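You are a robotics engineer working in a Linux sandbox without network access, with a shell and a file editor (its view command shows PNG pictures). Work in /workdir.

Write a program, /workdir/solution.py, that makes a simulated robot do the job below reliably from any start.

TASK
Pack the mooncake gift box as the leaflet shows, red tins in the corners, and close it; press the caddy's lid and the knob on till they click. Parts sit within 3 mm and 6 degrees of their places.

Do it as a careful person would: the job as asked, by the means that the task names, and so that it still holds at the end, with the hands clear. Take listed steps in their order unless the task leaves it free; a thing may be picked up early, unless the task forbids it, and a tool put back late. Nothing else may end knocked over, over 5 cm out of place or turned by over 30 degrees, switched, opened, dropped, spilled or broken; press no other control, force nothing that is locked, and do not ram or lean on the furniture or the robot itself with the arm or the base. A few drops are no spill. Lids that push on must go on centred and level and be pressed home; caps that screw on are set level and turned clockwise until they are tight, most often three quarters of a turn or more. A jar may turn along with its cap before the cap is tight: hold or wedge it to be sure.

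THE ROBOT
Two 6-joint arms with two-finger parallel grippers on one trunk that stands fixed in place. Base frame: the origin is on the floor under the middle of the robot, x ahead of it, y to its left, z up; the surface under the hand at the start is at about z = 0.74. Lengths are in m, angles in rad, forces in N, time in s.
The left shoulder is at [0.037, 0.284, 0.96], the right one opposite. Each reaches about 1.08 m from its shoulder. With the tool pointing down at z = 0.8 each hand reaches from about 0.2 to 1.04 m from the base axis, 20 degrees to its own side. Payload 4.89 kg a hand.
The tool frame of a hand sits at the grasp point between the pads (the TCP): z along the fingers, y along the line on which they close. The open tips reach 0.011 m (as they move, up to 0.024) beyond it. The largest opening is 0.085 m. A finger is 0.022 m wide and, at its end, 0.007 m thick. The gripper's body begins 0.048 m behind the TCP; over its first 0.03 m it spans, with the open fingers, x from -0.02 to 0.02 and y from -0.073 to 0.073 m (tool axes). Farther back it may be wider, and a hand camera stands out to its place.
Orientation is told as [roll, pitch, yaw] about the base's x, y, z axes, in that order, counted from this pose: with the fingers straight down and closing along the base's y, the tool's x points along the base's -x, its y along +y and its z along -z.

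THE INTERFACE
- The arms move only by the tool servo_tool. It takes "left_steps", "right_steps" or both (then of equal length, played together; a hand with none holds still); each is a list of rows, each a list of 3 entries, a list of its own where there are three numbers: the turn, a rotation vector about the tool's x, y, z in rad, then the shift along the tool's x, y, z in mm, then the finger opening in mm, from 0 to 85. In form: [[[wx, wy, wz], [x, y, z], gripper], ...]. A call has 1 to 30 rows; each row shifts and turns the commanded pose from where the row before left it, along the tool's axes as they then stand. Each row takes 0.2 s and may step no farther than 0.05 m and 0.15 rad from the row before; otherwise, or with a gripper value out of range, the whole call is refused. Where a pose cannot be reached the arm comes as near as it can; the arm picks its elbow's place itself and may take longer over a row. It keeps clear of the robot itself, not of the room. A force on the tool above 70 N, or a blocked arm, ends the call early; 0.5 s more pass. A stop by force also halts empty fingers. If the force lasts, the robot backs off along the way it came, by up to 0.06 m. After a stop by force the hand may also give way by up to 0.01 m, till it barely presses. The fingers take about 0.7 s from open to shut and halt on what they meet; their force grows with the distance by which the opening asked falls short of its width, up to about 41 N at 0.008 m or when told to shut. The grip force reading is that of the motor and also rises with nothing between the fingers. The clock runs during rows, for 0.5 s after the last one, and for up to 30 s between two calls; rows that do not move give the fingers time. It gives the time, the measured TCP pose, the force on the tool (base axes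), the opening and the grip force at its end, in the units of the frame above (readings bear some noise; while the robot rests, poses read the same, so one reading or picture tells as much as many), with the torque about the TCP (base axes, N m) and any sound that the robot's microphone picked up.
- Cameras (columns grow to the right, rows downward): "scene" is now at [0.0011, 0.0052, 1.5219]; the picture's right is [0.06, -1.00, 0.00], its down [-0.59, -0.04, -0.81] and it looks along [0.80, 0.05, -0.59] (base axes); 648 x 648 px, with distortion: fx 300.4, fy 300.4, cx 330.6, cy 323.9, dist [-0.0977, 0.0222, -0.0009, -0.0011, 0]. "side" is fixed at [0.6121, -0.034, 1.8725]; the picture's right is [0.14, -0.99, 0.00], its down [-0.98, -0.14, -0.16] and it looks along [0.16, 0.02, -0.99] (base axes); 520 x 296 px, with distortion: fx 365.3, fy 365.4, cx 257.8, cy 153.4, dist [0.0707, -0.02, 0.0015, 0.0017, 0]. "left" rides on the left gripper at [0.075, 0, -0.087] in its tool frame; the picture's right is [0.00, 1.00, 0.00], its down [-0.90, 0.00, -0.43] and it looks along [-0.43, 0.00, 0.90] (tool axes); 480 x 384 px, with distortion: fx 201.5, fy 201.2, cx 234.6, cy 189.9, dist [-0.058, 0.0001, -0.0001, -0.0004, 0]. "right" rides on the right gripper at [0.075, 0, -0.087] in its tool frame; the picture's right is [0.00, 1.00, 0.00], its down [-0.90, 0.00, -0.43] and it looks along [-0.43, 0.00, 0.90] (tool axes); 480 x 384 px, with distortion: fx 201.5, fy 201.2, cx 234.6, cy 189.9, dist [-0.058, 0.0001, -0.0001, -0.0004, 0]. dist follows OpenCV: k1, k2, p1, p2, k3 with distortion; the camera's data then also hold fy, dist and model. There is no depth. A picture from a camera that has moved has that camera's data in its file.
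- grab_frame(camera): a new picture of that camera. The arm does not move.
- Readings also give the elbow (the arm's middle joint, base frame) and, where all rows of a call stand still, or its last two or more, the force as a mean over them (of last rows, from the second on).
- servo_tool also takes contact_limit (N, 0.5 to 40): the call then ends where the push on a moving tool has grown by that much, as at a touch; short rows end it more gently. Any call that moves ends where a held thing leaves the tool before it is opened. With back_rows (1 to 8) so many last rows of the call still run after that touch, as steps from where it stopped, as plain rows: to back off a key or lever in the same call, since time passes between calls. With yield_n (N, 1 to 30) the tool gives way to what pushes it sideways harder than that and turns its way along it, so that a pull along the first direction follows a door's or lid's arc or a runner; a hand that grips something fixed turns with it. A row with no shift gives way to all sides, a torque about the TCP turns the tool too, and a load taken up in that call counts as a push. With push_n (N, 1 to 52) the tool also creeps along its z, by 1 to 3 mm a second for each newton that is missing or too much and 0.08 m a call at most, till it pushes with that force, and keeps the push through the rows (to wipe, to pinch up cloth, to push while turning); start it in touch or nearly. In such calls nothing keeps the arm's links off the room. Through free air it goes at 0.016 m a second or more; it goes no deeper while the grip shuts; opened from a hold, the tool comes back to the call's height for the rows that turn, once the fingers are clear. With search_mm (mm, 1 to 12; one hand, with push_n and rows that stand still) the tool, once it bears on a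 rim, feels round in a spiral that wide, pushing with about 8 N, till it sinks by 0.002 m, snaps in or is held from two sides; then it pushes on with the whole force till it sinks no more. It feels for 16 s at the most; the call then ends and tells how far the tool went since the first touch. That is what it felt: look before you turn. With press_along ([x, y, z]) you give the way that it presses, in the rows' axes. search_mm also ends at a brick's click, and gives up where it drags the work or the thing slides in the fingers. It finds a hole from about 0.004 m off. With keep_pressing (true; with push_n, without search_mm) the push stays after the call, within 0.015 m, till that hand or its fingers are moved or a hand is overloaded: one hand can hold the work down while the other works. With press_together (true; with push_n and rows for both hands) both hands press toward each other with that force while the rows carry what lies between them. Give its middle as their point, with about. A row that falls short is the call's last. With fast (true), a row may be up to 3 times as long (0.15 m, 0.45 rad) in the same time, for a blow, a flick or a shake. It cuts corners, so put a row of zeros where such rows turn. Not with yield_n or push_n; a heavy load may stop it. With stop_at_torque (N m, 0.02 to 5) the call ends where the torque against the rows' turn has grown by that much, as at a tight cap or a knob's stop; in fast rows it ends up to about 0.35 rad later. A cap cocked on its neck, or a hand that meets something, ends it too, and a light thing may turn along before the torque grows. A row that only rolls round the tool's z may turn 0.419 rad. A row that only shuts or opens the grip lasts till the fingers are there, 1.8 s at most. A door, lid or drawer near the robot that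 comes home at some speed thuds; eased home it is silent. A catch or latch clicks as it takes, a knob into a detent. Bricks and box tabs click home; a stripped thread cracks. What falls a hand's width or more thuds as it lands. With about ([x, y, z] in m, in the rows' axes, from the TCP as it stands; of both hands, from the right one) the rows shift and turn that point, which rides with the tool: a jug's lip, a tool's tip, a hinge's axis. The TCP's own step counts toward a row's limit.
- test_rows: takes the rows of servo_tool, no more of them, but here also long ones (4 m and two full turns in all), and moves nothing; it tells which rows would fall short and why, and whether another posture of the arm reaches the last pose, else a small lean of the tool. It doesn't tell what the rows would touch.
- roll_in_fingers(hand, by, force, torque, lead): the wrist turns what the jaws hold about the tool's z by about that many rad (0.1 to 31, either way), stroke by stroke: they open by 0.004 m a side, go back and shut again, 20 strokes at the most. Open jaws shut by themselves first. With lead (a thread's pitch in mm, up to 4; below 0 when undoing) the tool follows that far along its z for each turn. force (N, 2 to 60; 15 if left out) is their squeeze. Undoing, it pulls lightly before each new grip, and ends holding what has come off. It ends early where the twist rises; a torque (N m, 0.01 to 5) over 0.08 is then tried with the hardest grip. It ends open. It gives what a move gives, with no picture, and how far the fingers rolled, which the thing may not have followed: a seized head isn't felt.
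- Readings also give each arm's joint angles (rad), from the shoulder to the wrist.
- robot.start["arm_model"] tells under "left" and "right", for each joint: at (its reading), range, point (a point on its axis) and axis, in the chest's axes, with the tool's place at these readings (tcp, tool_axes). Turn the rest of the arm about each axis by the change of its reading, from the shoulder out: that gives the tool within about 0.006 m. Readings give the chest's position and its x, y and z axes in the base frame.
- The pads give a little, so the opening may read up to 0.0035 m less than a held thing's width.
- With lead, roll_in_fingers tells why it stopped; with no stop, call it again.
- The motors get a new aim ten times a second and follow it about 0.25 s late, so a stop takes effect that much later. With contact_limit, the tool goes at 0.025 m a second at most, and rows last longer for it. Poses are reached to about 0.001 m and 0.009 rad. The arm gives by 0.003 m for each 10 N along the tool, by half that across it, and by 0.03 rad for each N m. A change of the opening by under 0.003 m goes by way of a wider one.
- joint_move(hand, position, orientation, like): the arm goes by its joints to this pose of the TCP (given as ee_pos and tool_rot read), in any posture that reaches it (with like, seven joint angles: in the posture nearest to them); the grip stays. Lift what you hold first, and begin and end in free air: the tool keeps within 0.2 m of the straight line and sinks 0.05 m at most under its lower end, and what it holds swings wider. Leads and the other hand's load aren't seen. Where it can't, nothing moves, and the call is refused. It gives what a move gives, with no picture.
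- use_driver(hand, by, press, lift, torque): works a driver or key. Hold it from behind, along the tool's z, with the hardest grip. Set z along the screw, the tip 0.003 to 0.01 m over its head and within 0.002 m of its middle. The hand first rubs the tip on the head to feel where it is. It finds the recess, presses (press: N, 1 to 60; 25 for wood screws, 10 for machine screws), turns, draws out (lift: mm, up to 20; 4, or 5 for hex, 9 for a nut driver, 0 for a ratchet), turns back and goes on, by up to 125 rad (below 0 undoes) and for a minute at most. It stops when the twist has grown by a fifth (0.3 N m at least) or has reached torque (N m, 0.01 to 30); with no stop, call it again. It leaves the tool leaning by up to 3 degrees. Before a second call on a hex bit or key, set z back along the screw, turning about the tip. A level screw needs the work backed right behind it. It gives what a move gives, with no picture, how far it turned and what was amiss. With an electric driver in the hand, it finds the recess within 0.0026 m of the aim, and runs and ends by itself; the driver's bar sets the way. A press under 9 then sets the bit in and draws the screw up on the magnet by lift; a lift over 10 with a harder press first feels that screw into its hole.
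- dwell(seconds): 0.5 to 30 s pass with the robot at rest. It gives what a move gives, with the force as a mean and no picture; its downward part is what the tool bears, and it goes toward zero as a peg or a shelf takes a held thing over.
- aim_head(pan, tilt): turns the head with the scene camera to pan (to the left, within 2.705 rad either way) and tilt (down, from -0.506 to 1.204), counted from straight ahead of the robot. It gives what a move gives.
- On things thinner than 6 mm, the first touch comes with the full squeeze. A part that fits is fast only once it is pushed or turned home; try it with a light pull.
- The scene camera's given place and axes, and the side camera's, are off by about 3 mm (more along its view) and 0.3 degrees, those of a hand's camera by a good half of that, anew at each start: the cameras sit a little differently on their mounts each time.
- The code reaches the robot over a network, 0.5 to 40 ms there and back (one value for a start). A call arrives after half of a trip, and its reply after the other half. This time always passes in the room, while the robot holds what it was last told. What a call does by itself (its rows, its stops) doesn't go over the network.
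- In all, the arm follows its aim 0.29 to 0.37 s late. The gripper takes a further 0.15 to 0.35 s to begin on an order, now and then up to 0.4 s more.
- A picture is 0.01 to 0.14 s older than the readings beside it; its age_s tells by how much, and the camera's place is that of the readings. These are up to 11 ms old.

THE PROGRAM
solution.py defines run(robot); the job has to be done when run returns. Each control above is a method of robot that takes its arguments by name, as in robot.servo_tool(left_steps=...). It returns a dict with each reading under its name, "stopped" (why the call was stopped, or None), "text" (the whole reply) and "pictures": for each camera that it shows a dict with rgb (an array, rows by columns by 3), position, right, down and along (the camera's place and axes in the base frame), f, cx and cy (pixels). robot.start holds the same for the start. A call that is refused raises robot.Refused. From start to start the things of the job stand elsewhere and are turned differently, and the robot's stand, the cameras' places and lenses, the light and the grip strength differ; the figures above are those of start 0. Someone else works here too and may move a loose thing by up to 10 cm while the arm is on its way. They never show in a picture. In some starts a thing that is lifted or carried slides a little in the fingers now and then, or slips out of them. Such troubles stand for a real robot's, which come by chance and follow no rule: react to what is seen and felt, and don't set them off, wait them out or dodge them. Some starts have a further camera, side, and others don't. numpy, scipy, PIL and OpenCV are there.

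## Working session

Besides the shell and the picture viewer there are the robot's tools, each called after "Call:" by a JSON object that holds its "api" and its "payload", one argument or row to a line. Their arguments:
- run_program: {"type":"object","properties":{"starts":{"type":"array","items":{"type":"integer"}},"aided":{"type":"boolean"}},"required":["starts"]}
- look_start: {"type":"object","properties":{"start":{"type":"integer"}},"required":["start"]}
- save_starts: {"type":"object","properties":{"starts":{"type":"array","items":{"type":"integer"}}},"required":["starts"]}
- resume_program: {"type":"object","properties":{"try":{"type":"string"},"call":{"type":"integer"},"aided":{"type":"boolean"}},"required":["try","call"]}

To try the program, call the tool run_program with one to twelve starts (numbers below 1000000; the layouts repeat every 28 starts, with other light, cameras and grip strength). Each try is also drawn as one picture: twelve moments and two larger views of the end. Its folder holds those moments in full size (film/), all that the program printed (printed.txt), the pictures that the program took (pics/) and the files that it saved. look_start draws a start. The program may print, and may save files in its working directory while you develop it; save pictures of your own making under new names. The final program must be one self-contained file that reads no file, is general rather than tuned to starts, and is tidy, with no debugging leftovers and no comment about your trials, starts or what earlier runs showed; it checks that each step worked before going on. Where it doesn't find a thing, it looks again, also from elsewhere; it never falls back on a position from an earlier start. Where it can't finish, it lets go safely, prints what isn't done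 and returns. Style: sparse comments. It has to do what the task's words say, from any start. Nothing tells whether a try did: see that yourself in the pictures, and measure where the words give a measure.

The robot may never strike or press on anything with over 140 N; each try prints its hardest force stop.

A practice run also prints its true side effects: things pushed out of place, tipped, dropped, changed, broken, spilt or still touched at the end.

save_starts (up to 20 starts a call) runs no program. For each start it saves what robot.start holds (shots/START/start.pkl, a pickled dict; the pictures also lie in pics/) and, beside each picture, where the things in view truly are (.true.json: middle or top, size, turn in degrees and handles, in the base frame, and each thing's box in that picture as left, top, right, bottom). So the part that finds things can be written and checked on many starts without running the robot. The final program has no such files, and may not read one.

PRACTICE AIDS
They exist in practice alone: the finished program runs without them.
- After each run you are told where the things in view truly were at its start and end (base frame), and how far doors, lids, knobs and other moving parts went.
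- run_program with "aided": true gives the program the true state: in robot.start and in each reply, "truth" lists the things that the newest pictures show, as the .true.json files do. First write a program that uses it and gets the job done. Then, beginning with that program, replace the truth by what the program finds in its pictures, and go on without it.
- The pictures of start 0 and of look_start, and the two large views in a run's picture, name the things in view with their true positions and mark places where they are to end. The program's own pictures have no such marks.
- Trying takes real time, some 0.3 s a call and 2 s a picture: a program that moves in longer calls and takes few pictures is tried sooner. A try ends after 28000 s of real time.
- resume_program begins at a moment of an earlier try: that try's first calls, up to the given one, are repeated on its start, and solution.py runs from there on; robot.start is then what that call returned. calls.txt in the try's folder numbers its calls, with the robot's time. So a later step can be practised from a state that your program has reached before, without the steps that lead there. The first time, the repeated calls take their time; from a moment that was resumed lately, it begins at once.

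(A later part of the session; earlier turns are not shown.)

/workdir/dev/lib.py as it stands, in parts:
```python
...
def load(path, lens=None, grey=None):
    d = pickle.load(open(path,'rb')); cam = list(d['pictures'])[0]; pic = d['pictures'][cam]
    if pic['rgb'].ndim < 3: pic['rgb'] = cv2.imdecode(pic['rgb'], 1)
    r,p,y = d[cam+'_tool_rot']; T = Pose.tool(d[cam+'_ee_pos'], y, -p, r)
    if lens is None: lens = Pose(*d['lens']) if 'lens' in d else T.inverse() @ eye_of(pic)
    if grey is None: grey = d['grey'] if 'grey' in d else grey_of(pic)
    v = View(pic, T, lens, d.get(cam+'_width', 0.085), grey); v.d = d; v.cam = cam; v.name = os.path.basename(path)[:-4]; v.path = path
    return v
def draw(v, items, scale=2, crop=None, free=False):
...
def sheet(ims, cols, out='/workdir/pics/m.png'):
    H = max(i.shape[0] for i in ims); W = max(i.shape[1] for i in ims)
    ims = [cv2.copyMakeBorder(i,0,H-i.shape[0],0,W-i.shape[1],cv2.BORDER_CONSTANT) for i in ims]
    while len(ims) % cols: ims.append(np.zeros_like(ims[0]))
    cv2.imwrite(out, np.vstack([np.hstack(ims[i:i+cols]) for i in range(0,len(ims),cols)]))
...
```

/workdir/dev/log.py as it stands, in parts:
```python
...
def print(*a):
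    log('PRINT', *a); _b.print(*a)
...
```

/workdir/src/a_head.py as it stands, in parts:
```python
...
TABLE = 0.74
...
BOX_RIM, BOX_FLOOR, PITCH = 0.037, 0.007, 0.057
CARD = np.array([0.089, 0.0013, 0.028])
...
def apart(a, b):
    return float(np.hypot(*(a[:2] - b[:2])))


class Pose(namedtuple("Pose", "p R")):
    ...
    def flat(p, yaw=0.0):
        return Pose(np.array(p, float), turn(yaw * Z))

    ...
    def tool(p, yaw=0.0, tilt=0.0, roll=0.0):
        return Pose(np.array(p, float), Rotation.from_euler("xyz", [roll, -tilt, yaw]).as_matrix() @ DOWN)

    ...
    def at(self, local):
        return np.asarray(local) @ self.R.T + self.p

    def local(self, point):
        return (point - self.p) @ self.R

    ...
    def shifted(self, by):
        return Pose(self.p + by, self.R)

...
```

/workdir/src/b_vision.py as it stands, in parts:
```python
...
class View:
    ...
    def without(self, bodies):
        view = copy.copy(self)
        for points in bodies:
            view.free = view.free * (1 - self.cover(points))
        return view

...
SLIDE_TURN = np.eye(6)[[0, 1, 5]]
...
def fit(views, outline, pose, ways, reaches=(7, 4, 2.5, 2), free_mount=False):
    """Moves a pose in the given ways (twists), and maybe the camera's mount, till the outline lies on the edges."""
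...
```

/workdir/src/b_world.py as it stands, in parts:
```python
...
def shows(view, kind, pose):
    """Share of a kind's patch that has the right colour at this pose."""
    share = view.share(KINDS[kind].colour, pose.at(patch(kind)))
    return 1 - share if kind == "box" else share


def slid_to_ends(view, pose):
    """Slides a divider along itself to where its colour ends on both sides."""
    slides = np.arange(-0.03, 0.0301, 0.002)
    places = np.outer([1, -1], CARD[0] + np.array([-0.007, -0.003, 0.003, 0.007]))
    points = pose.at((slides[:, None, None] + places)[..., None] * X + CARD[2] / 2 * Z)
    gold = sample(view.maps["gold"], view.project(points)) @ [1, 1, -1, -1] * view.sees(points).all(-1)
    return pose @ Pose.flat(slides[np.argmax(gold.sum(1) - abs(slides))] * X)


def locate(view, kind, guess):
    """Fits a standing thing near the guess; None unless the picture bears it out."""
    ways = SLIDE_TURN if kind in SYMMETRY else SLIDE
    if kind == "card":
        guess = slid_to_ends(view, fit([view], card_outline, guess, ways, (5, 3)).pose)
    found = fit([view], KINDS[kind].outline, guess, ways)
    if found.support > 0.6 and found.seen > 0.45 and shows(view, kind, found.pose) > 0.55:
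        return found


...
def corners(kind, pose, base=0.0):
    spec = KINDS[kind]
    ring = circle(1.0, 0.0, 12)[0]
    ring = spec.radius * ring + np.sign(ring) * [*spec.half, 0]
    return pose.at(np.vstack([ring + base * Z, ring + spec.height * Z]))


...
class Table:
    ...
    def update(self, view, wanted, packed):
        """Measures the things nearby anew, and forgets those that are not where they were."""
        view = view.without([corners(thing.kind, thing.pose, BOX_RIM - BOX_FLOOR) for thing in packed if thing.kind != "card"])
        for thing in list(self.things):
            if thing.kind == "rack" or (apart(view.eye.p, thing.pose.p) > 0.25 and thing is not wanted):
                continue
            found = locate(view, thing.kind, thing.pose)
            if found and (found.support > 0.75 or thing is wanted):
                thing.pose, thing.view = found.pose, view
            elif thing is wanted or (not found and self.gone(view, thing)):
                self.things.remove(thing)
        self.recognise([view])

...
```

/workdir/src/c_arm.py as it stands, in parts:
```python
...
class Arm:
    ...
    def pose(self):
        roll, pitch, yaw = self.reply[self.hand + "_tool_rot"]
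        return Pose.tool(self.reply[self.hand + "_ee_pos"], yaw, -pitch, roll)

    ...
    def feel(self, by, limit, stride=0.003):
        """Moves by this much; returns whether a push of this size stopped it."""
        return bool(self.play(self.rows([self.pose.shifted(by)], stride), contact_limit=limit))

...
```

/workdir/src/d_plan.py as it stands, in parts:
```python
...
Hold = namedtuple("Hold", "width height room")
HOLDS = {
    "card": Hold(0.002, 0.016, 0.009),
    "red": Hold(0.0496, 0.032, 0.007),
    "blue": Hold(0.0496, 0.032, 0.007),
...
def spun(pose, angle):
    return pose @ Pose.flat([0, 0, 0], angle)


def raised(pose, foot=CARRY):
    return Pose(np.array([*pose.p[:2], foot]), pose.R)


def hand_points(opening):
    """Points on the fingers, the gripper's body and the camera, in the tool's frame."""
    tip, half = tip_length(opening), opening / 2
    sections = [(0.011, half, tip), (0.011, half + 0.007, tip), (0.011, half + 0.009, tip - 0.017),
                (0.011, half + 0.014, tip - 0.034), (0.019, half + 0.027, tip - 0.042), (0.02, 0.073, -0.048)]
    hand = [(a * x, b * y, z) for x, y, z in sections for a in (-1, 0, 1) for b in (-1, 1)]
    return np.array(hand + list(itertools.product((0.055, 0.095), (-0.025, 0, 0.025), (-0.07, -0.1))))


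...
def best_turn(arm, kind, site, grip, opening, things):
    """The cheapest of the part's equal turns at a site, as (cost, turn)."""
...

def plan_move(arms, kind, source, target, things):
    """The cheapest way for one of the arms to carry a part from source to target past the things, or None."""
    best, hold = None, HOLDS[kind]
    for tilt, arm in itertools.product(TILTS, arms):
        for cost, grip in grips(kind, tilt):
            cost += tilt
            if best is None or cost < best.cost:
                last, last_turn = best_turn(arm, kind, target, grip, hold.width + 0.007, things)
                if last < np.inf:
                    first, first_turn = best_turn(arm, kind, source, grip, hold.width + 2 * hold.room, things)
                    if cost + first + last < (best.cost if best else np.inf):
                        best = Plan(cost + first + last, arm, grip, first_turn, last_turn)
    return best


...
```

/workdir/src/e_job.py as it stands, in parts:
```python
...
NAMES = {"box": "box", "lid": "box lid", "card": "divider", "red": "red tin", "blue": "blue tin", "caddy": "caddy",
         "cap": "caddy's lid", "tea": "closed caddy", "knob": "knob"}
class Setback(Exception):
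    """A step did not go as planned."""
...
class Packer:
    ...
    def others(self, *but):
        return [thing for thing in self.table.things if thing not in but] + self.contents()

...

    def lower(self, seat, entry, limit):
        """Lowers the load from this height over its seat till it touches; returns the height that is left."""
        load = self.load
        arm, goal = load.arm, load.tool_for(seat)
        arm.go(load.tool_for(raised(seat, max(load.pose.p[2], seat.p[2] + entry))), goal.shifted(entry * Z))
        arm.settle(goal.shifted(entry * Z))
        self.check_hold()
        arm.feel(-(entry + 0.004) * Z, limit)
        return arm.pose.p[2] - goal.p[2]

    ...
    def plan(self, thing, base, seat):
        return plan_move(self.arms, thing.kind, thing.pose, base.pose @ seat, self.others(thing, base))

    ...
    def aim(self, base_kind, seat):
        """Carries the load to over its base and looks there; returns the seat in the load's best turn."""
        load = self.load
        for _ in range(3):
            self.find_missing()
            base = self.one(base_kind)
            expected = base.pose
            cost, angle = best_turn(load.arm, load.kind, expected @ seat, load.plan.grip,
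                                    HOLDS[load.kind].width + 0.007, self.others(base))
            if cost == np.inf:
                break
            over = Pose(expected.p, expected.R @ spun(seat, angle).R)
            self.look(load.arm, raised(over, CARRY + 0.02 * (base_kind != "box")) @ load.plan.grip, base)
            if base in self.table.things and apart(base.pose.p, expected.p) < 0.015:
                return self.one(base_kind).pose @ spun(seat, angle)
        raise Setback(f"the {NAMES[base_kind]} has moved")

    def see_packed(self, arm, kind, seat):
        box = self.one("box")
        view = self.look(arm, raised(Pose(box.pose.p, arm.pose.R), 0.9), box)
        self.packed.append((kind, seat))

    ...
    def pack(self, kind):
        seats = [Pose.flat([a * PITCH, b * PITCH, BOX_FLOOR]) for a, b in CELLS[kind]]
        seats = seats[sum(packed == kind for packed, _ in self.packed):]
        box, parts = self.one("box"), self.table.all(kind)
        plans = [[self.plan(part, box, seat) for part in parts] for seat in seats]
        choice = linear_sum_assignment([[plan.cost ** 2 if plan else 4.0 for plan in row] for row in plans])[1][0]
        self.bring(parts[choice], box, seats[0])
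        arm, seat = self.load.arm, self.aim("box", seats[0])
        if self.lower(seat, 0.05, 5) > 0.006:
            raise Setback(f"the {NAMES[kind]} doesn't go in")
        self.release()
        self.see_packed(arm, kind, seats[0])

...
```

```bash
cd /workdir; f() { grep -v "grip \|feel 4\|feel 7" runs/015_start$1/log.txt | grep -v "see v.* box .* d \[-\?0\.., -\?0\..\] dyaw -\?[0-9]\.. $" | cut -c1-130; }; f 3 | head -100
```

```text
   0.0 STEP calibrate []
  27.5 survey to v008 [('lid', 0.88, 0.49), ('box', 0.88, 0.18), ('red', 0.94, -0.15), ('red', 0.85, -0.12), ('red', 0.87, -0.36),
  75.0 STEP calibrate []
 102.4 STEP insert_divider []
 106.4    order [688.9, 652.9, 761.9, 726.2] [[39.2, 36.5], [32.0, 35.9], [12.1, 4.2], [-3.0, -16.6]]
 115.0    see v022 card [689.0, -148.0] d [0.1, 0.6] dyaw 0.2 
 126.5    inhand v023 card d [0.2, 0.2, -0.0] rot [-0.0, 0.0, -2.1] sup 0.96 seen 0.39 w 2.5
 130.6    inhand v024 card d [-0.0, 0.1, -0.0] rot [-0.0, 0.0, 1.2] sup 1.00 seen 0.39 w 2.5
 139.7    rock True [-1.3, -1.1, 21.9] yaw 1.5 F [ 0.  -0.5 -0.2] T 0.02
 142.4    seated [-1.1, -1.2, -0.1]
 147.0    see v025 box [879.0, 180.5] d [-1.6, -0.9] dyaw 0.0 
 147.0 STEP insert_divider []
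 155.1    order [652.7, 725.8, 761.8] [[23.2, 29.5], [5.0, -0.5], [-11.7, -9.2]]
 163.4    see v027 card [652.9, -161.7] d [0.3, -13.6] dyaw -2.5 
 174.3    inhand v028 card d [2.6, -0.5, -0.0] rot [0.0, 0.0, 4.1] sup 0.88 seen 0.39 w 2.4
 178.3    inhand v029 card d [0.3, -0.1, -0.0] rot [-0.0, -0.0, -1.8] sup 0.88 seen 0.39 w 2.4
 189.0    rock False [-1.7, 0.7, 23.4] yaw 5.7 F [-0.2  0.1  3.1] T 0.29
 191.6    inhand v030 card d [0.0, 0.1, 0.0] rot [-0.0, 0.0, 0.9] sup 0.88 seen 0.39 w 2.4
 197.1    feel 9 asked -24.0 went [-0.4, 0.0, -24.2] False F [-0.6, -0.7, 0.4] T [0.02, -0.01, -0.01]
 197.1    lower left -4.5 off [-0.7, -0.1] rot [-4.0, 3.0, -3.7]
 199.7    inhand v031 card d [-0.0, 0.1, -0.0] rot [0.0, -0.0, -0.2] sup 0.87 seen 0.36 w 2.4
 209.0    rock False [-1.0, -0.5, 23.5] yaw -4.6 F [0.6 0.5 3.9] T 0.26
 211.6    inhand v032 card d [-0.1, 0.0, 0.0] rot [0.0, 0.0, 0.3] sup 0.87 seen 0.36 w 2.4
 219.9    feel 9 asked -24.0 went [0.0, 0.0, -24.0] False F [0.3, -0.2, 0.0] T [0.02, -0.02, -0.03]
 219.9    lower left -3.7 off [0.2, -0.1] rot [3.0, 1.0, 4.5]
 222.5    inhand v033 card d [-0.0, -0.2, 0.0] rot [0.0, 0.0, -1.2] sup 0.87 seen 0.36 w 2.4
 230.3    rock False [-1.9, -0.2, 23.3] yaw 1.9 F [-0.1 -0.9  2.7] T 0.25
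 232.8    inhand v034 card d [-0.0, -0.0, 0.0] rot [-0.0, -0.0, -0.7] sup 0.87 seen 0.36 w 2.4
 232.8    see v034 box [876.3, 181.1] d [-2.4, 0.6] dyaw 3.8 
 241.1    feel 9 asked -24.0 went [0.2, 0.1, -24.4] False F [0.1, -0.2, 0.9] T [0.0, -0.02, -0.01]
 241.1    lower left -4.1 off [1.7, 0.4] rot [-2.0, -3.0, -3.6]
 243.7    inhand v035 card d [-0.0, 0.0, -0.0] rot [0.0, -0.0, -0.2] sup 0.86 seen 0.33 w 2.4
 254.2    rock False [-0.7, -0.0, 24.6] yaw -2.1 F [-0.7 -1.   5.3] T 0.09
 256.8    inhand v036 card d [0.1, -0.0, 0.0] rot [-0.0, -0.0, -0.7] sup 0.86 seen 0.33 w 2.4
 256.8    see v036 box [874.1, 181.4] d [-1.9, 0.3] dyaw 4.5 
 262.3    feel 9 asked -24.0 went [-0.6, -0.1, -24.0] False F [-0.2, 0.6, 0.8] T [0.02, 0.12, 0.0]
 262.3    lower left -4.1 off [-0.2, -0.4] rot [2.0, 1.0, 1.6]
 262.3 PRINT Trying again: the divider doesn't go in.
 275.4    lower left 24.3 off [-0.1, -0.5] rot [-3.0, 1.0, 2.4]
 285.9    order [652.2, 761.6, 725.6] [[27.6, 27.7], [2.1, 0.4], [0.1, 1.0]]
 294.2    see v038 card [652.6, -140.3] d [0.5, 0.0] dyaw -3.6 
 304.5    inhand v039 card d [0.2, -0.5, 0.0] rot [0.0, -0.0, -0.4] sup 1.00 seen 0.39 w 2.2
 308.5    inhand v040 card d [0.0, 0.2, -0.0] rot [-0.0, 0.0, 3.0] sup 1.00 seen 0.39 w 2.2
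 316.4    rock True [-1.1, -0.7, 22.2] yaw -2.0 F [ 0.5 -0.4 -0.7] T -0.01
 319.1    seated [-0.6, -1.2, -0.2]
 323.0    see v041 box [872.8, 180.3] d [-1.2, -1.4] dyaw -1.5 
 323.0 STEP insert_divider []
 326.9    see v042 card [724.5, -148.8] d [-0.9, -0.2] dyaw -0.4 
 337.1    inhand v043 card d [0.0, -0.6, 0.0] rot [-0.0, -0.0, 1.7] sup 1.00 seen 0.39 w 2.5
 340.4    inhand v044 card d [-0.0, 0.2, -0.0] rot [0.0, 0.0, 3.8] sup 0.92 seen 0.39 w 2.5
 348.4    rock True [-1.0, -0.4, 21.4] yaw 4.8 F [-1.2 -0.5 -0.7] T 0.02
 351.1    seated [-0.5, -0.2, 0.1]
 355.0 STEP insert_divider []
 358.2    see v046 card [760.2, -164.2] d [-0.6, -15.0] dyaw -1.9 
 369.7    inhand v047 card d [-0.0, -0.5, 0.0] rot [-0.0, -0.0, 0.7] sup 0.88 seen 0.39 w 2.4
 372.9    inhand v048 card d [-0.2, 0.2, -0.0] rot [-0.0, 0.0, 3.2] sup 0.80 seen 0.39 w 2.4
 380.6    rock False [-1.7, 0.0, 23.4] yaw 5.1 F [-0.4  0.9  3.7] T 0.32
 383.2    inhand v049 card d [0.0, -0.0, 0.0] rot [-0.0, -0.0, -1.6] sup 0.80 seen 0.39 w 2.4
 388.5    feel 9 asked -24.0 went [-0.1, -0.4, -21.2] False F [-1.2, -0.1, 6.9] T [-0.2, 0.05, -0.03]
 388.5    lower left -1.2 off [0.9, -0.4] rot [-1.0, -7.0, 2.6]
 390.9    inhand v050 card d [-0.5, 0.0, -0.0] rot [0.0, -0.0, -0.8] sup 0.80 seen 0.39 w 2.4
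 401.6    rock False [-1.0, 1.2, 23.6] yaw -2.3 F [-1.3  1.5  3.4] T 0.28
 404.1    inhand v051 card d [-0.3, 0.0, -0.0] rot [-0.0, 0.0, 0.4] sup 0.80 seen 0.39 w 2.4
 412.2    feel 9 asked -24.0 went [0.5, -0.8, -19.8] False F [-1.0, -1.0, 7.5] T [-0.28, 0.03, -0.05]
 412.2    lower left 0.4 off [0.7, 1.0] rot [-0.0, -7.0, -4.0]
 414.6    inhand v052 card d [-0.2, 0.0, -0.0] rot [-0.0, -0.0, 0.4] sup 0.72 seen 0.39 w 2.4
 422.5    rock False [-1.1, -0.4, 22.8] yaw 5.4 F [-0.1  0.7  2.9] T 0.25
 425.1    inhand v053 card d [-0.1, -0.0, -0.0] rot [0.0, -0.0, -0.3] sup 0.80 seen 0.39 w 2.4
 430.4    feel 9 asked -24.0 went [1.4, -0.7, -19.9] False F [-1.9, 0.6, 7.8] T [-0.23, 0.09, -0.03]
 430.4    lower left -0.0 off [1.1, 1.4] rot [7.0, -9.0, -5.4]
 432.8    inhand v054 card d [-8.7, -0.2, -0.1] rot [0.0, 0.0, -0.4] sup 0.88 seen 0.47 w 2.4
 440.5    rock False [-1.0, 0.4, 23.1] yaw -1.0 F [-0.2  0.4  2.4] T 0.23
 443.1    inhand v055 card d [0.9, -0.1, 0.0] rot [0.0, 0.0, -0.4] sup 0.88 seen 0.47 w 2.4
 448.4    feel 9 asked -24.0 went [0.6, 0.3, -20.5] False F [-0.4, -0.3, 6.8] T [-0.12, 0.04, -0.05]
 448.4    lower left -0.7 off [0.4, 0.2] rot [0.0, -7.0, -0.3]
 448.4 PRINT Trying again: the divider doesn't go in.
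 458.0    lower left 2.5 off [-0.0, 0.3] rot [2.0, -3.0, 3.4]
 462.4    see v056 card [760.8, -172.1] d [0.6, -7.9] dyaw 2.9 
 473.9    inhand v057 card d [1.5, -0.3, -0.0] rot [-0.0, -0.0, 1.4] sup 0.91 seen 0.44 w 2.2
 477.2    inhand v058 card d [4.0, -0.1, 0.1] rot [-0.0, -0.0, 0.1] sup 0.74 seen 0.43 w 2.2
 484.9    rock False [-2.2, 0.2, 23.9] yaw 1.9 F [0.5 0.9 3.9] T 0.28
 487.5    inhand v059 card d [-1.6, -0.0, -0.0] rot [0.0, 0.0, -0.3] sup 0.65 seen 0.43 w 2.2
 492.8    feel 9 asked -24.0 went [0.8, -1.6, -20.7] False F [-1.4, -0.2, 5.3] T [-0.16, 0.04, -0.01]
 492.8    lower left -0.9 off [2.1, 0.7] rot [-1.0, -5.0, 0.8]
 495.2    inhand v060 card d [-0.3, 0.1, -0.0] rot [-0.0, -0.0, 0.6] sup 0.65 seen 0.43 w 2.2
 505.7    rock False [-2.4, 0.5, 24.3] yaw 2.3 F [1.2 0.8 3. ] T 0.25
 508.2    inhand v061 card d [-0.4, -0.1, -0.0] rot [0.0, 0.0, -0.9] sup 0.70 seen 0.36 w 2.2
 514.9    feel 9 asked -24.0 went [1.0, 0.3, -20.3] False F [-0.8, 0.0, 8.2] T [-0.29, 0.02, -0.05]
 514.9    lower left -0.1 off [-0.3, 1.2] rot [-0.0, -7.0, -3.1]
 517.3    inhand v062 card d [-0.4, -0.0, -0.0] rot [0.0, 0.0, -0.7] sup 0.68 seen 0.43 w 2.2
 528.0    rock False [-3.3, 0.5, 24.2] yaw 0.2 F [0.1 0.3 3.5] T 0.27
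 530.6    inhand v063 card d [0.5, 0.0, 0.0] rot [-0.0, -0.0, 0.9] sup 0.68 seen 0.43 w 2.2
 535.9    feel 9 asked -24.0 went [0.7, -0.1, -20.4] False F [-1.3, 0.3, 6.5] T [-0.22, 0.05, -0.03]
 535.9    lower left -0.1 off [0.1, 0.6] rot [2.0, -9.0, 3.4]
 538.3    inhand v064 card d [-2.1, 0.1, -0.1] rot [-0.0, -0.0, 1.2] sup 0.77 seen 0.43 w 2.2
 549.0    rock False [-1.9, 0.9, 23.0] yaw 0.6 F [-1.   0.7  3.4] T 0.28
 551.5    inhand v065 card d [-0.0, -0.1, -0.0] rot [0.0, 0.0, -1.7] sup 0.74 seen 0.43 w 2.2
 555.4    feel 9 asked -24.0 went [1.2, -0.4, -19.6] False F [-1.0, -0.3, 6.8] T [-0.26, 0.02, -0.05]
 555.4    lower left 0.2 off [0.7, 1.5] rot [6.0, -5.0, -1.7]
 555.4 PRINT Trying again: the divider doesn't go in.
```

```bash
cd /workdir; cat > /tmp/a.py <<'E'
exec(open('dev/lib.py').read())
ims=[]
for f in ['runs/015_start3/v027.pkl','runs/015_start3/v046.pkl','runs/015_start0/v035.pkl','runs/015_start1/v022.pkl','runs/015_start3/v029.pkl','runs/015_start0/v037.pkl']:
    v=load(f)
    items=[(k,Pose(p,R)) for k,p,R in v.d['things'] if k=='card']
    if v.d['load']: items=[('card',v.tool@Pose(*v.d['load'][1:]))]
    ims.append(draw(v,items,3,crop=(175,40,295,330)))
sheet(ims,6)
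E
timeout 100 python /tmp/a.py; grep -A8 "322.4 " runs/015_start5/log.txt | cut -c1-150; grep "pick" runs/015_start[01]/log.txt | cut -c1-90
```

```text
 322.4    see v043 red [743.9, -306.9] d [0.9, 1.1] dyaw 0.0 
 327.5    feel 4 asked -74.1 went [-1.2, -1.0, -75.8] False F [-1.3, 1.3, -0.3] T [0.02, -0.01, 0.02]
 333.3    grip 41.6 -> 41.1 0.0
 334.8    grip 63.6 -> 63.3 0.0
 334.8 PRINT Trying again: the fingers missed the red tin.
 334.8  pick red left tilt 0.4 cost 0.49 grip [-4.1, 0.0, 55.6]
 339.7    see v044 red [743.9, -306.9] d [0.0, 0.0] dyaw 0.0 LOST
 339.7    GONE v044 red [743.9, -306.9]
 339.7 PRINT Trying again: the red tin has moved.
runs/015_start0/log.txt: 109.0  pick card left tilt -0.0 cost 0.11 grip [0.0, 0.0, 40.0]
runs/015_start0/log.txt: 155.6  pick card left tilt -0.0 cost 0.06 grip [0.0, 0.0, 40.0]
runs/015_start0/log.txt: 199.7  pick card left tilt 0.1 cost 0.27 grip [-1.3, 0.0, 41.0]
runs/015_start0/log.txt: 233.6  pick card left tilt 0.2 cost 0.40 grip [-2.6, 0.0, 41.7]
runs/015_start0/log.txt: 351.7  pick card left tilt 0.3 cost 0.41 grip [-3.9, 0.0, 42.2]
runs/015_start0/log.txt: 381.7  pick red left tilt -0.0 cost 0.07 grip [0.0, 0.0, 53.0]
runs/015_start0/log.txt: 414.8  pick red left tilt 0.3 cost 0.31 grip [-3.1, 0.0, 55.3]
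runs/015_start0/log.txt: 448.4  pick red left tilt -0.0 cost 0.01 grip [0.0, 0.0, 53.0]
runs/015_start0/log.txt: 478.4  pick red right tilt 0.2 cost 0.25 grip [-2.0, 0.0, 54.8]
runs/015_start0/log.txt: 516.2  pick blue left tilt 0.5 cost 0.58 grip [-5.3, 0.0, 55.7]
runs/015_start0/log.txt: 564.7  pick blue right tilt 0.5 cost 0.55 grip [-5.3, 0.0, 55.7]
runs/015_start0/log.txt: 633.3  pick blue right tilt 0.3 cost 0.31 grip [-3.1, 0.0, 55.3]
runs/015_start0/log.txt: 678.0  pick blue right tilt 0.3 cost 0.31 grip [-3.1, 0.0, 55.3]
runs/015_start0/log.txt: 710.5  pick blue right tilt 0.2 cost 0.24 grip [-2.0, 0.0, 54.8]
runs/015_start1/log.txt: 105.2  pick card right tilt -0.0 cost 0.09 grip [0.0, 0.0, 40.0]
runs/015_start1/log.txt: 236.2  pick card right tilt -0.0 cost 0.09 grip [0.0, 0.0, 40.0]
runs/015_start1/log.txt: 289.8  pick card right tilt -0.0 cost 0.09 grip [0.0, 0.0, 40.0]
runs/015_start1/log.txt: 325.0  pick card left tilt -0.0 cost 0.09 grip [0.0, 0.0, 40.0]
runs/015_start1/log.txt: 368.8  pick card left tilt -0.0 cost 0.15 grip [0.0, 0.0, 40.0]
runs/015_start1/log.txt: 405.4  pick card right tilt -0.0 cost 0.12 grip [0.0, 0.0, 40.0]
runs/015_start1/log.txt: 446.6  pick red left tilt 0.5 cost 0.51 grip [-5.3, 0.0, 55.7]
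runs/015_start1/log.txt: 489.8  pick red right tilt 0.2 cost 0.27 grip [-2.0, 0.0, 54.8]
runs/015_start1/log.txt: 531.8  pick red right tilt -0.0 cost 0.01 grip [0.0, 0.0, 53.0]
runs/015_start1/log.txt: 568.5  pick red right tilt -0.0 cost 0.01 grip [0.0, 0.0, 53.0]
runs/015_start1/log.txt: 603.4  pick blue right tilt 0.4 cost 0.44 grip [-4.1, 0.0, 55.6]
runs/015_start1/log.txt: 655.6  pick blue right tilt 0.2 cost 0.28 grip [-2.0, 0.0, 54.8]
runs/015_start1/log.txt: 695.2  pick blue right tilt 0.1 cost 0.18 grip [-1.0, 0.0, 54.0]
runs/015_start1/log.txt: 700.0  pick blue right tilt 0.1 cost 0.18 grip [-1.0, 0.0, 54.0]
runs/015_start1/log.txt: 703.5  pick blue right tilt 0.1 cost 0.18 grip [-1.0, 0.0, 54.0]
runs/015_start1/log.txt: 707.1  pick blue right tilt 0.1 cost 0.18 grip [-1.0, 0.0, 54.0]
```

View /workdir/pics/m.png

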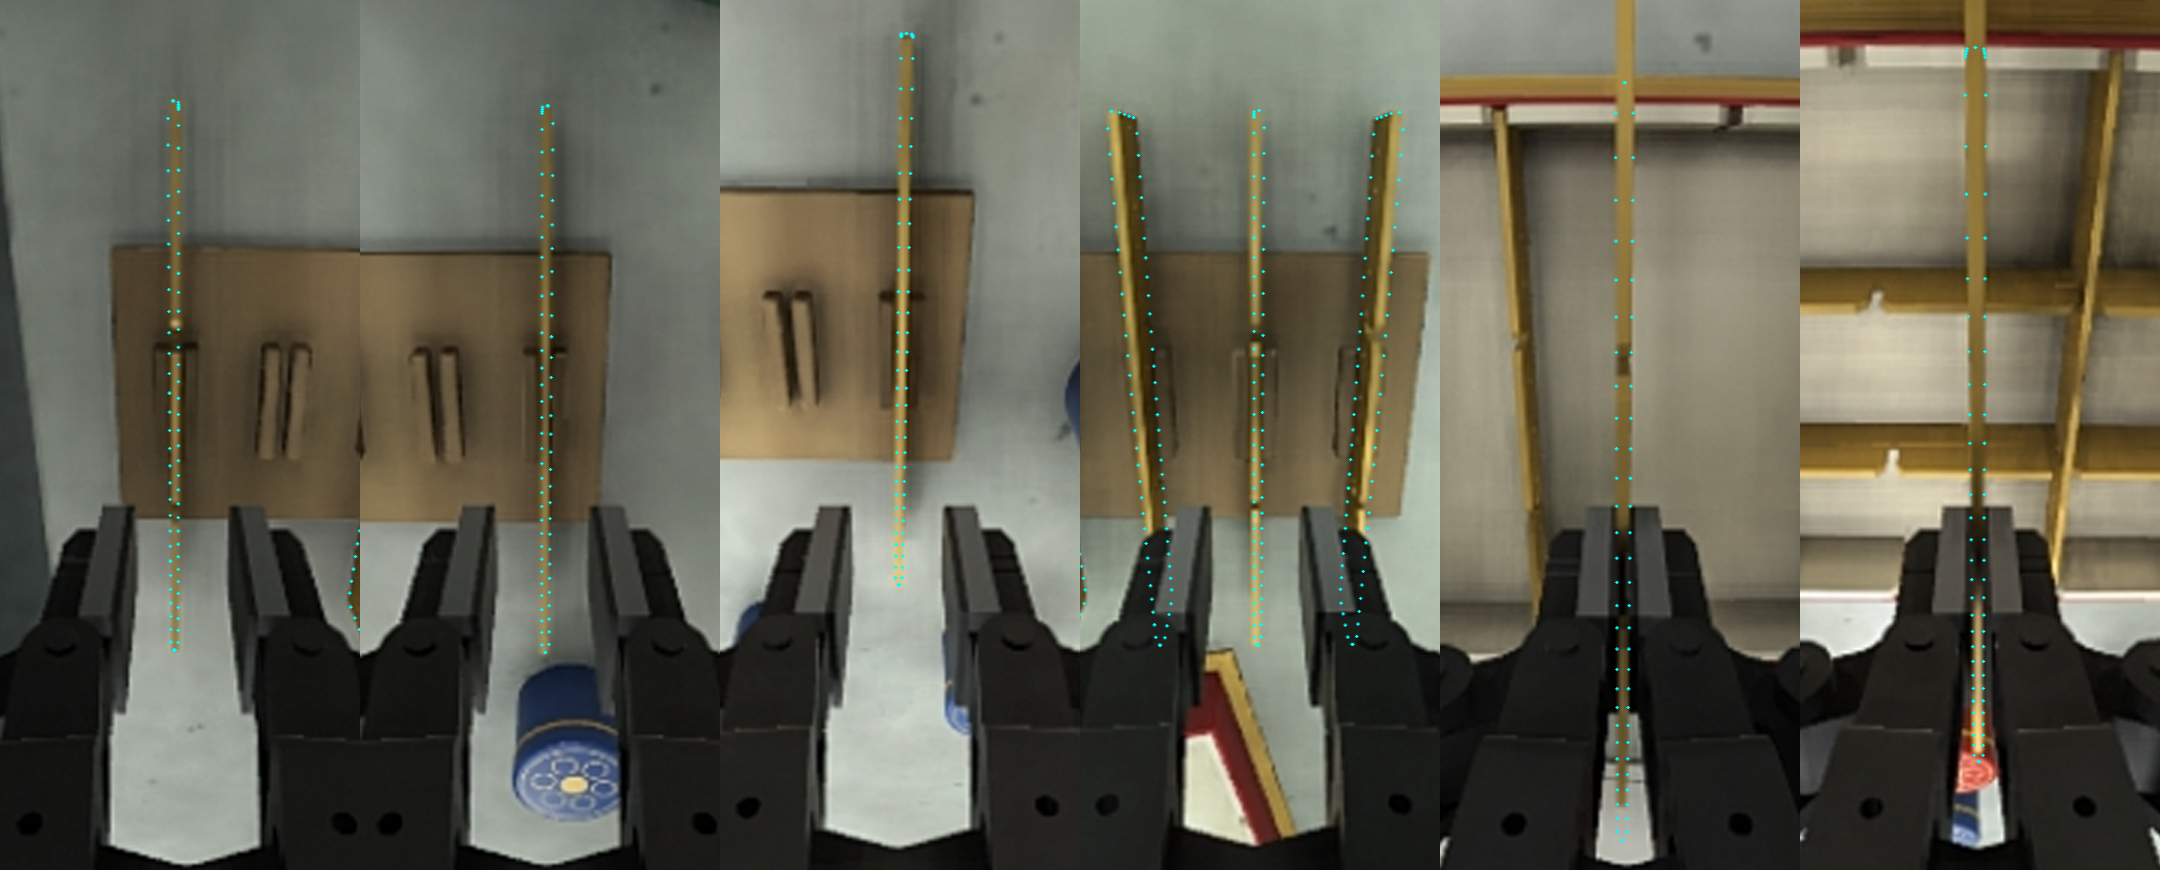

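```bash
cd /workdir; cat > /tmp/a.py <<'E'
exec(open('dev/lib.py').read())
ims=[]
for f in ['runs/015_start5/v072.pkl','runs/015_start5/v087.pkl','runs/015_start0/v072.pkl','runs/015_start0/v096.pkl']:
    v=load(f)
    box=[Pose(p,R) for k,p,R in v.d['things'] if k=='box'][0]
    w=v.without([corners(k,Pose(p,R),BOX_RIM-BOX_FLOOR) for k,p,R in v.d['packed'] if k!='card'])
    if v.d['load']: w=w.without([corners(v.d['load'][0],v.tool@Pose(*v.d['load'][1:]))])
    r=fit([w],box_outline,box,SLIDE_TURN); print(r.support,r.seen,shows(w,'box',r.pose),(r.pose.p-box.p)*1000)
    ims.append(draw(w,[('box',box)],2,free=True,crop=(40,0,440,320)))
sheet(ims,2)
E
timeout 100 python /tmp/a.py
```

```text
0.9861111111111112 0.4472049689440994 1.0 [ 0.0562 -0.1514  0.    ]
0.9629629629629629 0.391304347826087 1.0 [-0.1747  0.5414  0.    ]
0.9305555555555556 0.4472049689440994 1.0 [-0.2269 -0.0479  0.    ]
1.0 0.391304347826087 1.0 [ 0.1148 -0.0394  0.    ]
```

View /workdir/pics/m.png

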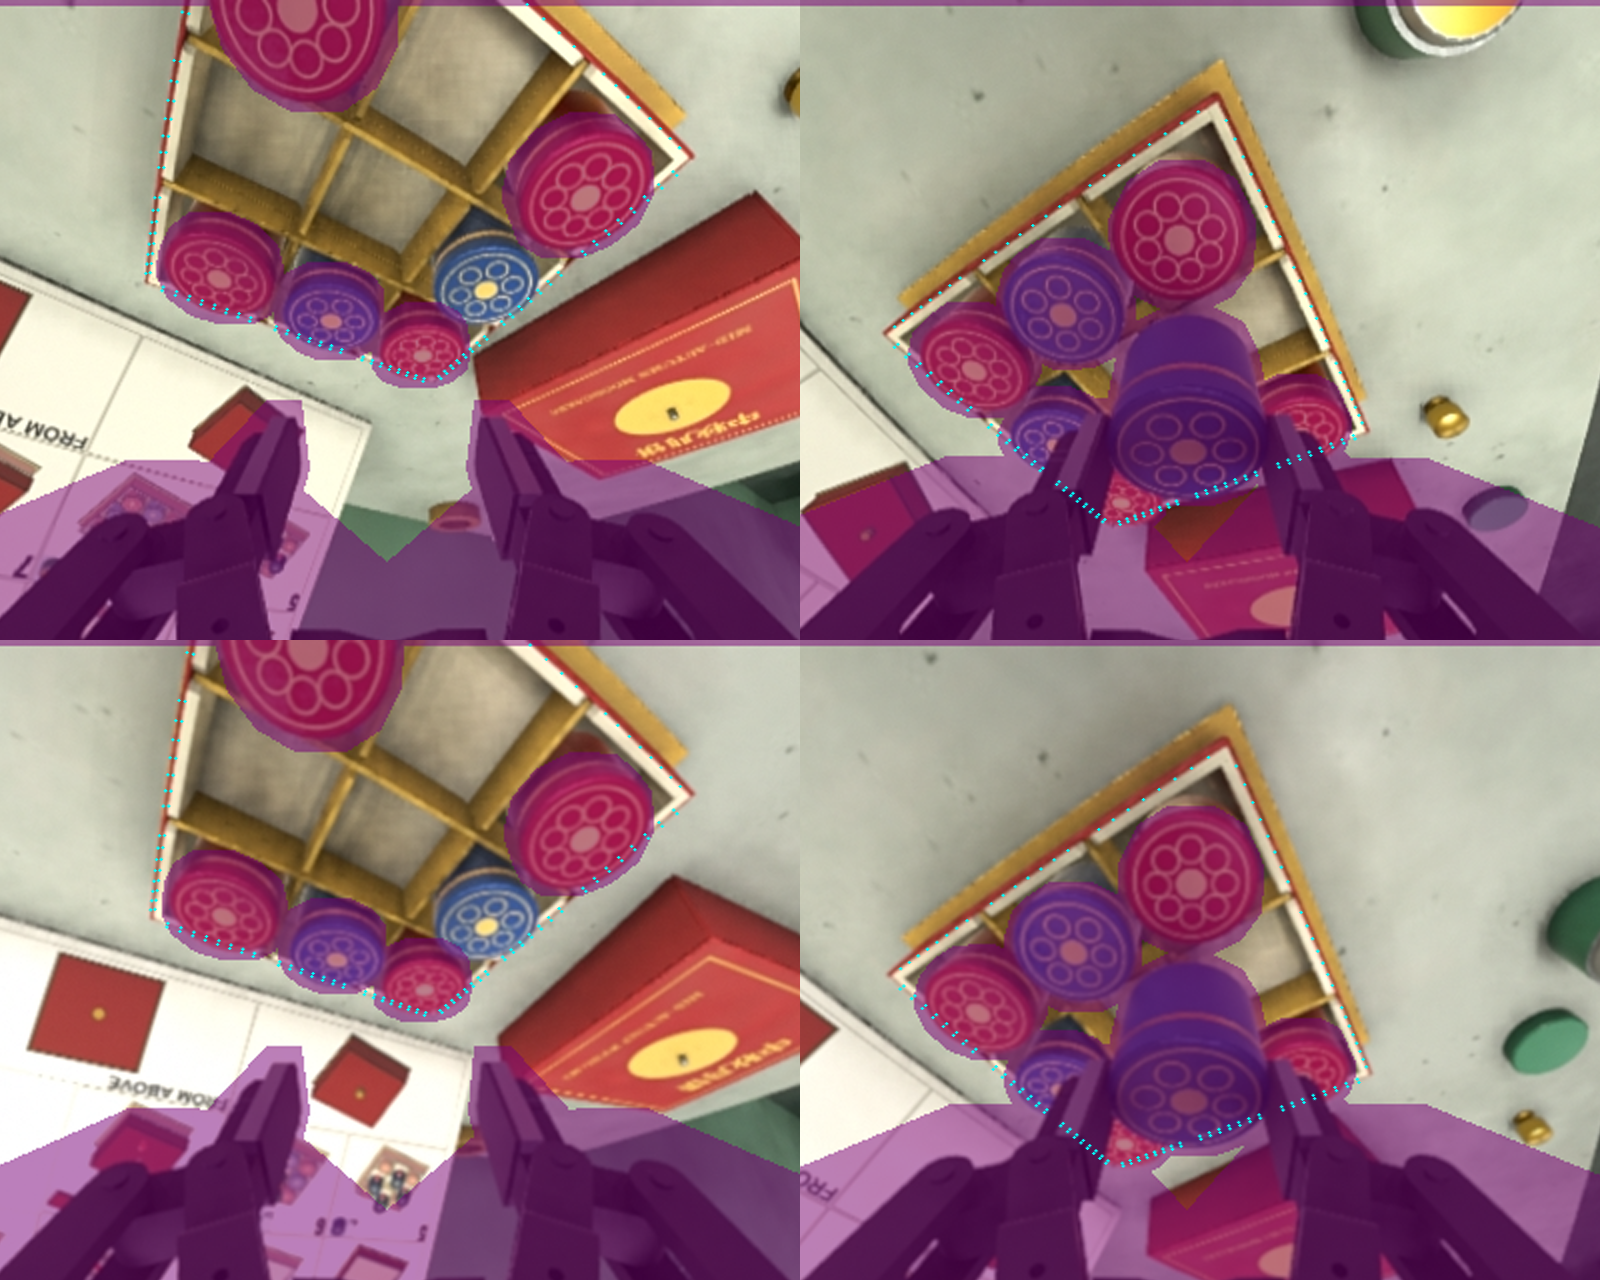

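```bash
cd /workdir; python - <<'E'
p='src/b_world.py'; s=open(p).read()
s=s.replace('''    points = pose.at((slides[:, None, None] + places)[..., None] * X + CARD[2] / 2 * Z)
''','''    heights = np.where(pose.local(view.eye.p)[0] * np.array([1, -1]) < CARD[0], 0.026, 0.004)
    points = pose.at((slides[:, None, None] + places)[..., None] * X + heights[:, None, None] * Z)
''')
s=s.replace('def locate(view, kind, guess):','def locate(view, kind, guess, in_sight=0.45):')
s=s.replace('found.seen > 0.45 and','found.seen > in_sight and')
s=s.replace('''            found = locate(view, thing.kind, thing.pose)
            if found and (''','''            found = locate(view, thing.kind, thing.pose, 0.25 if thing is wanted else 0.45)
            if found and (''')
open(p,'w').write(s)
p='src/d_plan.py'; s=open(p).read()
s=s.replace('Hold(0.002, 0.016, 0.009)','Hold(0.002, 0.011, 0.009)').replace('Hold(0.0496, 0.032, 0.007)','Hold(0.0496, 0.020, 0.007)')
s=s.replace('def plan_move(arms, kind, source, target, things):','def plan_move(arms, kind, source, target, things, base=None):')
s=s.replace('''best_turn(arm, kind, target, grip, hold.width + 0.007, things)''','''best_turn(arm, kind, released(kind, target), grip, hold.width + 0.007,
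                                            [thing for thing in things if thing is not base])''')
s=s.replace('''def hand_points''','''def released(kind, seat):
    """Where a part is let go: a tin a little over its seat, since the fingers don't fit into the cells."""
    return seat.shifted(0.012 * Z) if kind in ("red", "blue") and seat.p[2] > TABLE + 0.001 else seat


def hand_points''')
open(p,'w').write(s)
p='src/e_job.py'; s=open(p).read()
s=s.replace('self.others(thing, base))','self.others(thing), base)')
s=s.replace('best_turn(load.arm, load.kind, expected @ seat,','best_turn(load.arm, load.kind, released(load.kind, expected @ seat),')
s=s.replace('''            over = Pose(expected.p, expected.R @ spun(seat, angle).R)
''','''            over = Pose(expected.p, expected.R @ spun(seat, angle).R) @ Pose.flat(0.02 * (load.kind == "card") * X)
''')
s=s.replace('''        if self.lower(seat, 0.05, 5) > 0.006:
            raise Setback(f"the {NAMES[kind]} doesn't go in")
''','''        if self.lower(released(kind, seat), 0.038 + 0.012 * (kind == "tea"), 5, 0.004 * (kind == "tea")) > 0.006:
            raise Setback(f"the {NAMES[kind]} doesn't go in")
''')
s=s.replace('def lower(self, seat, entry, limit):','def lower(self, seat, entry, limit, beyond=0.004):').replace('arm.feel(-(entry + 0.004) * Z, limit)','arm.feel(-(entry + beyond) * Z, limit)')
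s=s.replace('raised(Pose(box.pose.p, arm.pose.R), 0.9)','raised(Pose(box.pose.p, arm.pose.R), 0.92)')
open(p,'w').write(s)
E
cat > /tmp/a.py <<'E'
exec(open('dev/lib.py').read())
import re
for st in (0,1,3,5):
    log=open(f'runs/015_start{st}/log.txt').read()
    for n in re.findall(r'see v(\d+) card',log):
        v=load(f'runs/015_start{st}/v{n}.pkl')
        cards=[Pose(p,R) for k,p,R in v.d['things'] if k=='card']
        c=min(cards,key=lambda c:apart(c.p,v.tool.p)); out=[]
        for dx in (-0.012,0,0.012):
            r=locate(v,'card',c@Pose.flat([dx,0,0])); out.append(r and round(1000*c.local(r.pose.p)[0],1).item())
        print(st,n,out)
E
timeout 200 python /tmp/a.py
```

```text
0 022 [-0.4, -0.4, -0.4]
0 027 [0.0, 0.0, 0.0]
0 031 [-0.2, -0.2, -0.2]
0 035 [-0.7, -0.7, -0.7]
0 045 [-1.7, -1.7, -1.7]
1 022 [-0.2, -0.2, -0.2]
1 033 [0.1, 0.1, 0.2]
1 043 [0.6, 0.6, 0.6]
1 048 [0.1, 0.2, 0.1]
1 052 [0.5, 0.5, 0.5]
1 056 [-0.1, -0.1, -0.1]
3 022 [0.6, 0.6, 0.6]
3 027 [0.4, 0.4, 0.4]
3 038 [-0.0, -0.0, -0.0]
3 042 [-0.2, -0.2, -0.2]
3 046 [-0.2, -0.2, -0.2]
3 056 [-7.7, -7.7, -7.7]
3 066 [-18.9, -18.9, 20.0]
5 022 [0.3, 0.3, 0.3]
5 027 [0.2, 0.1, 0.1]
5 031 [0.3, 0.3, 0.3]
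5 035 [0.1, 0.0, 0.0]
```

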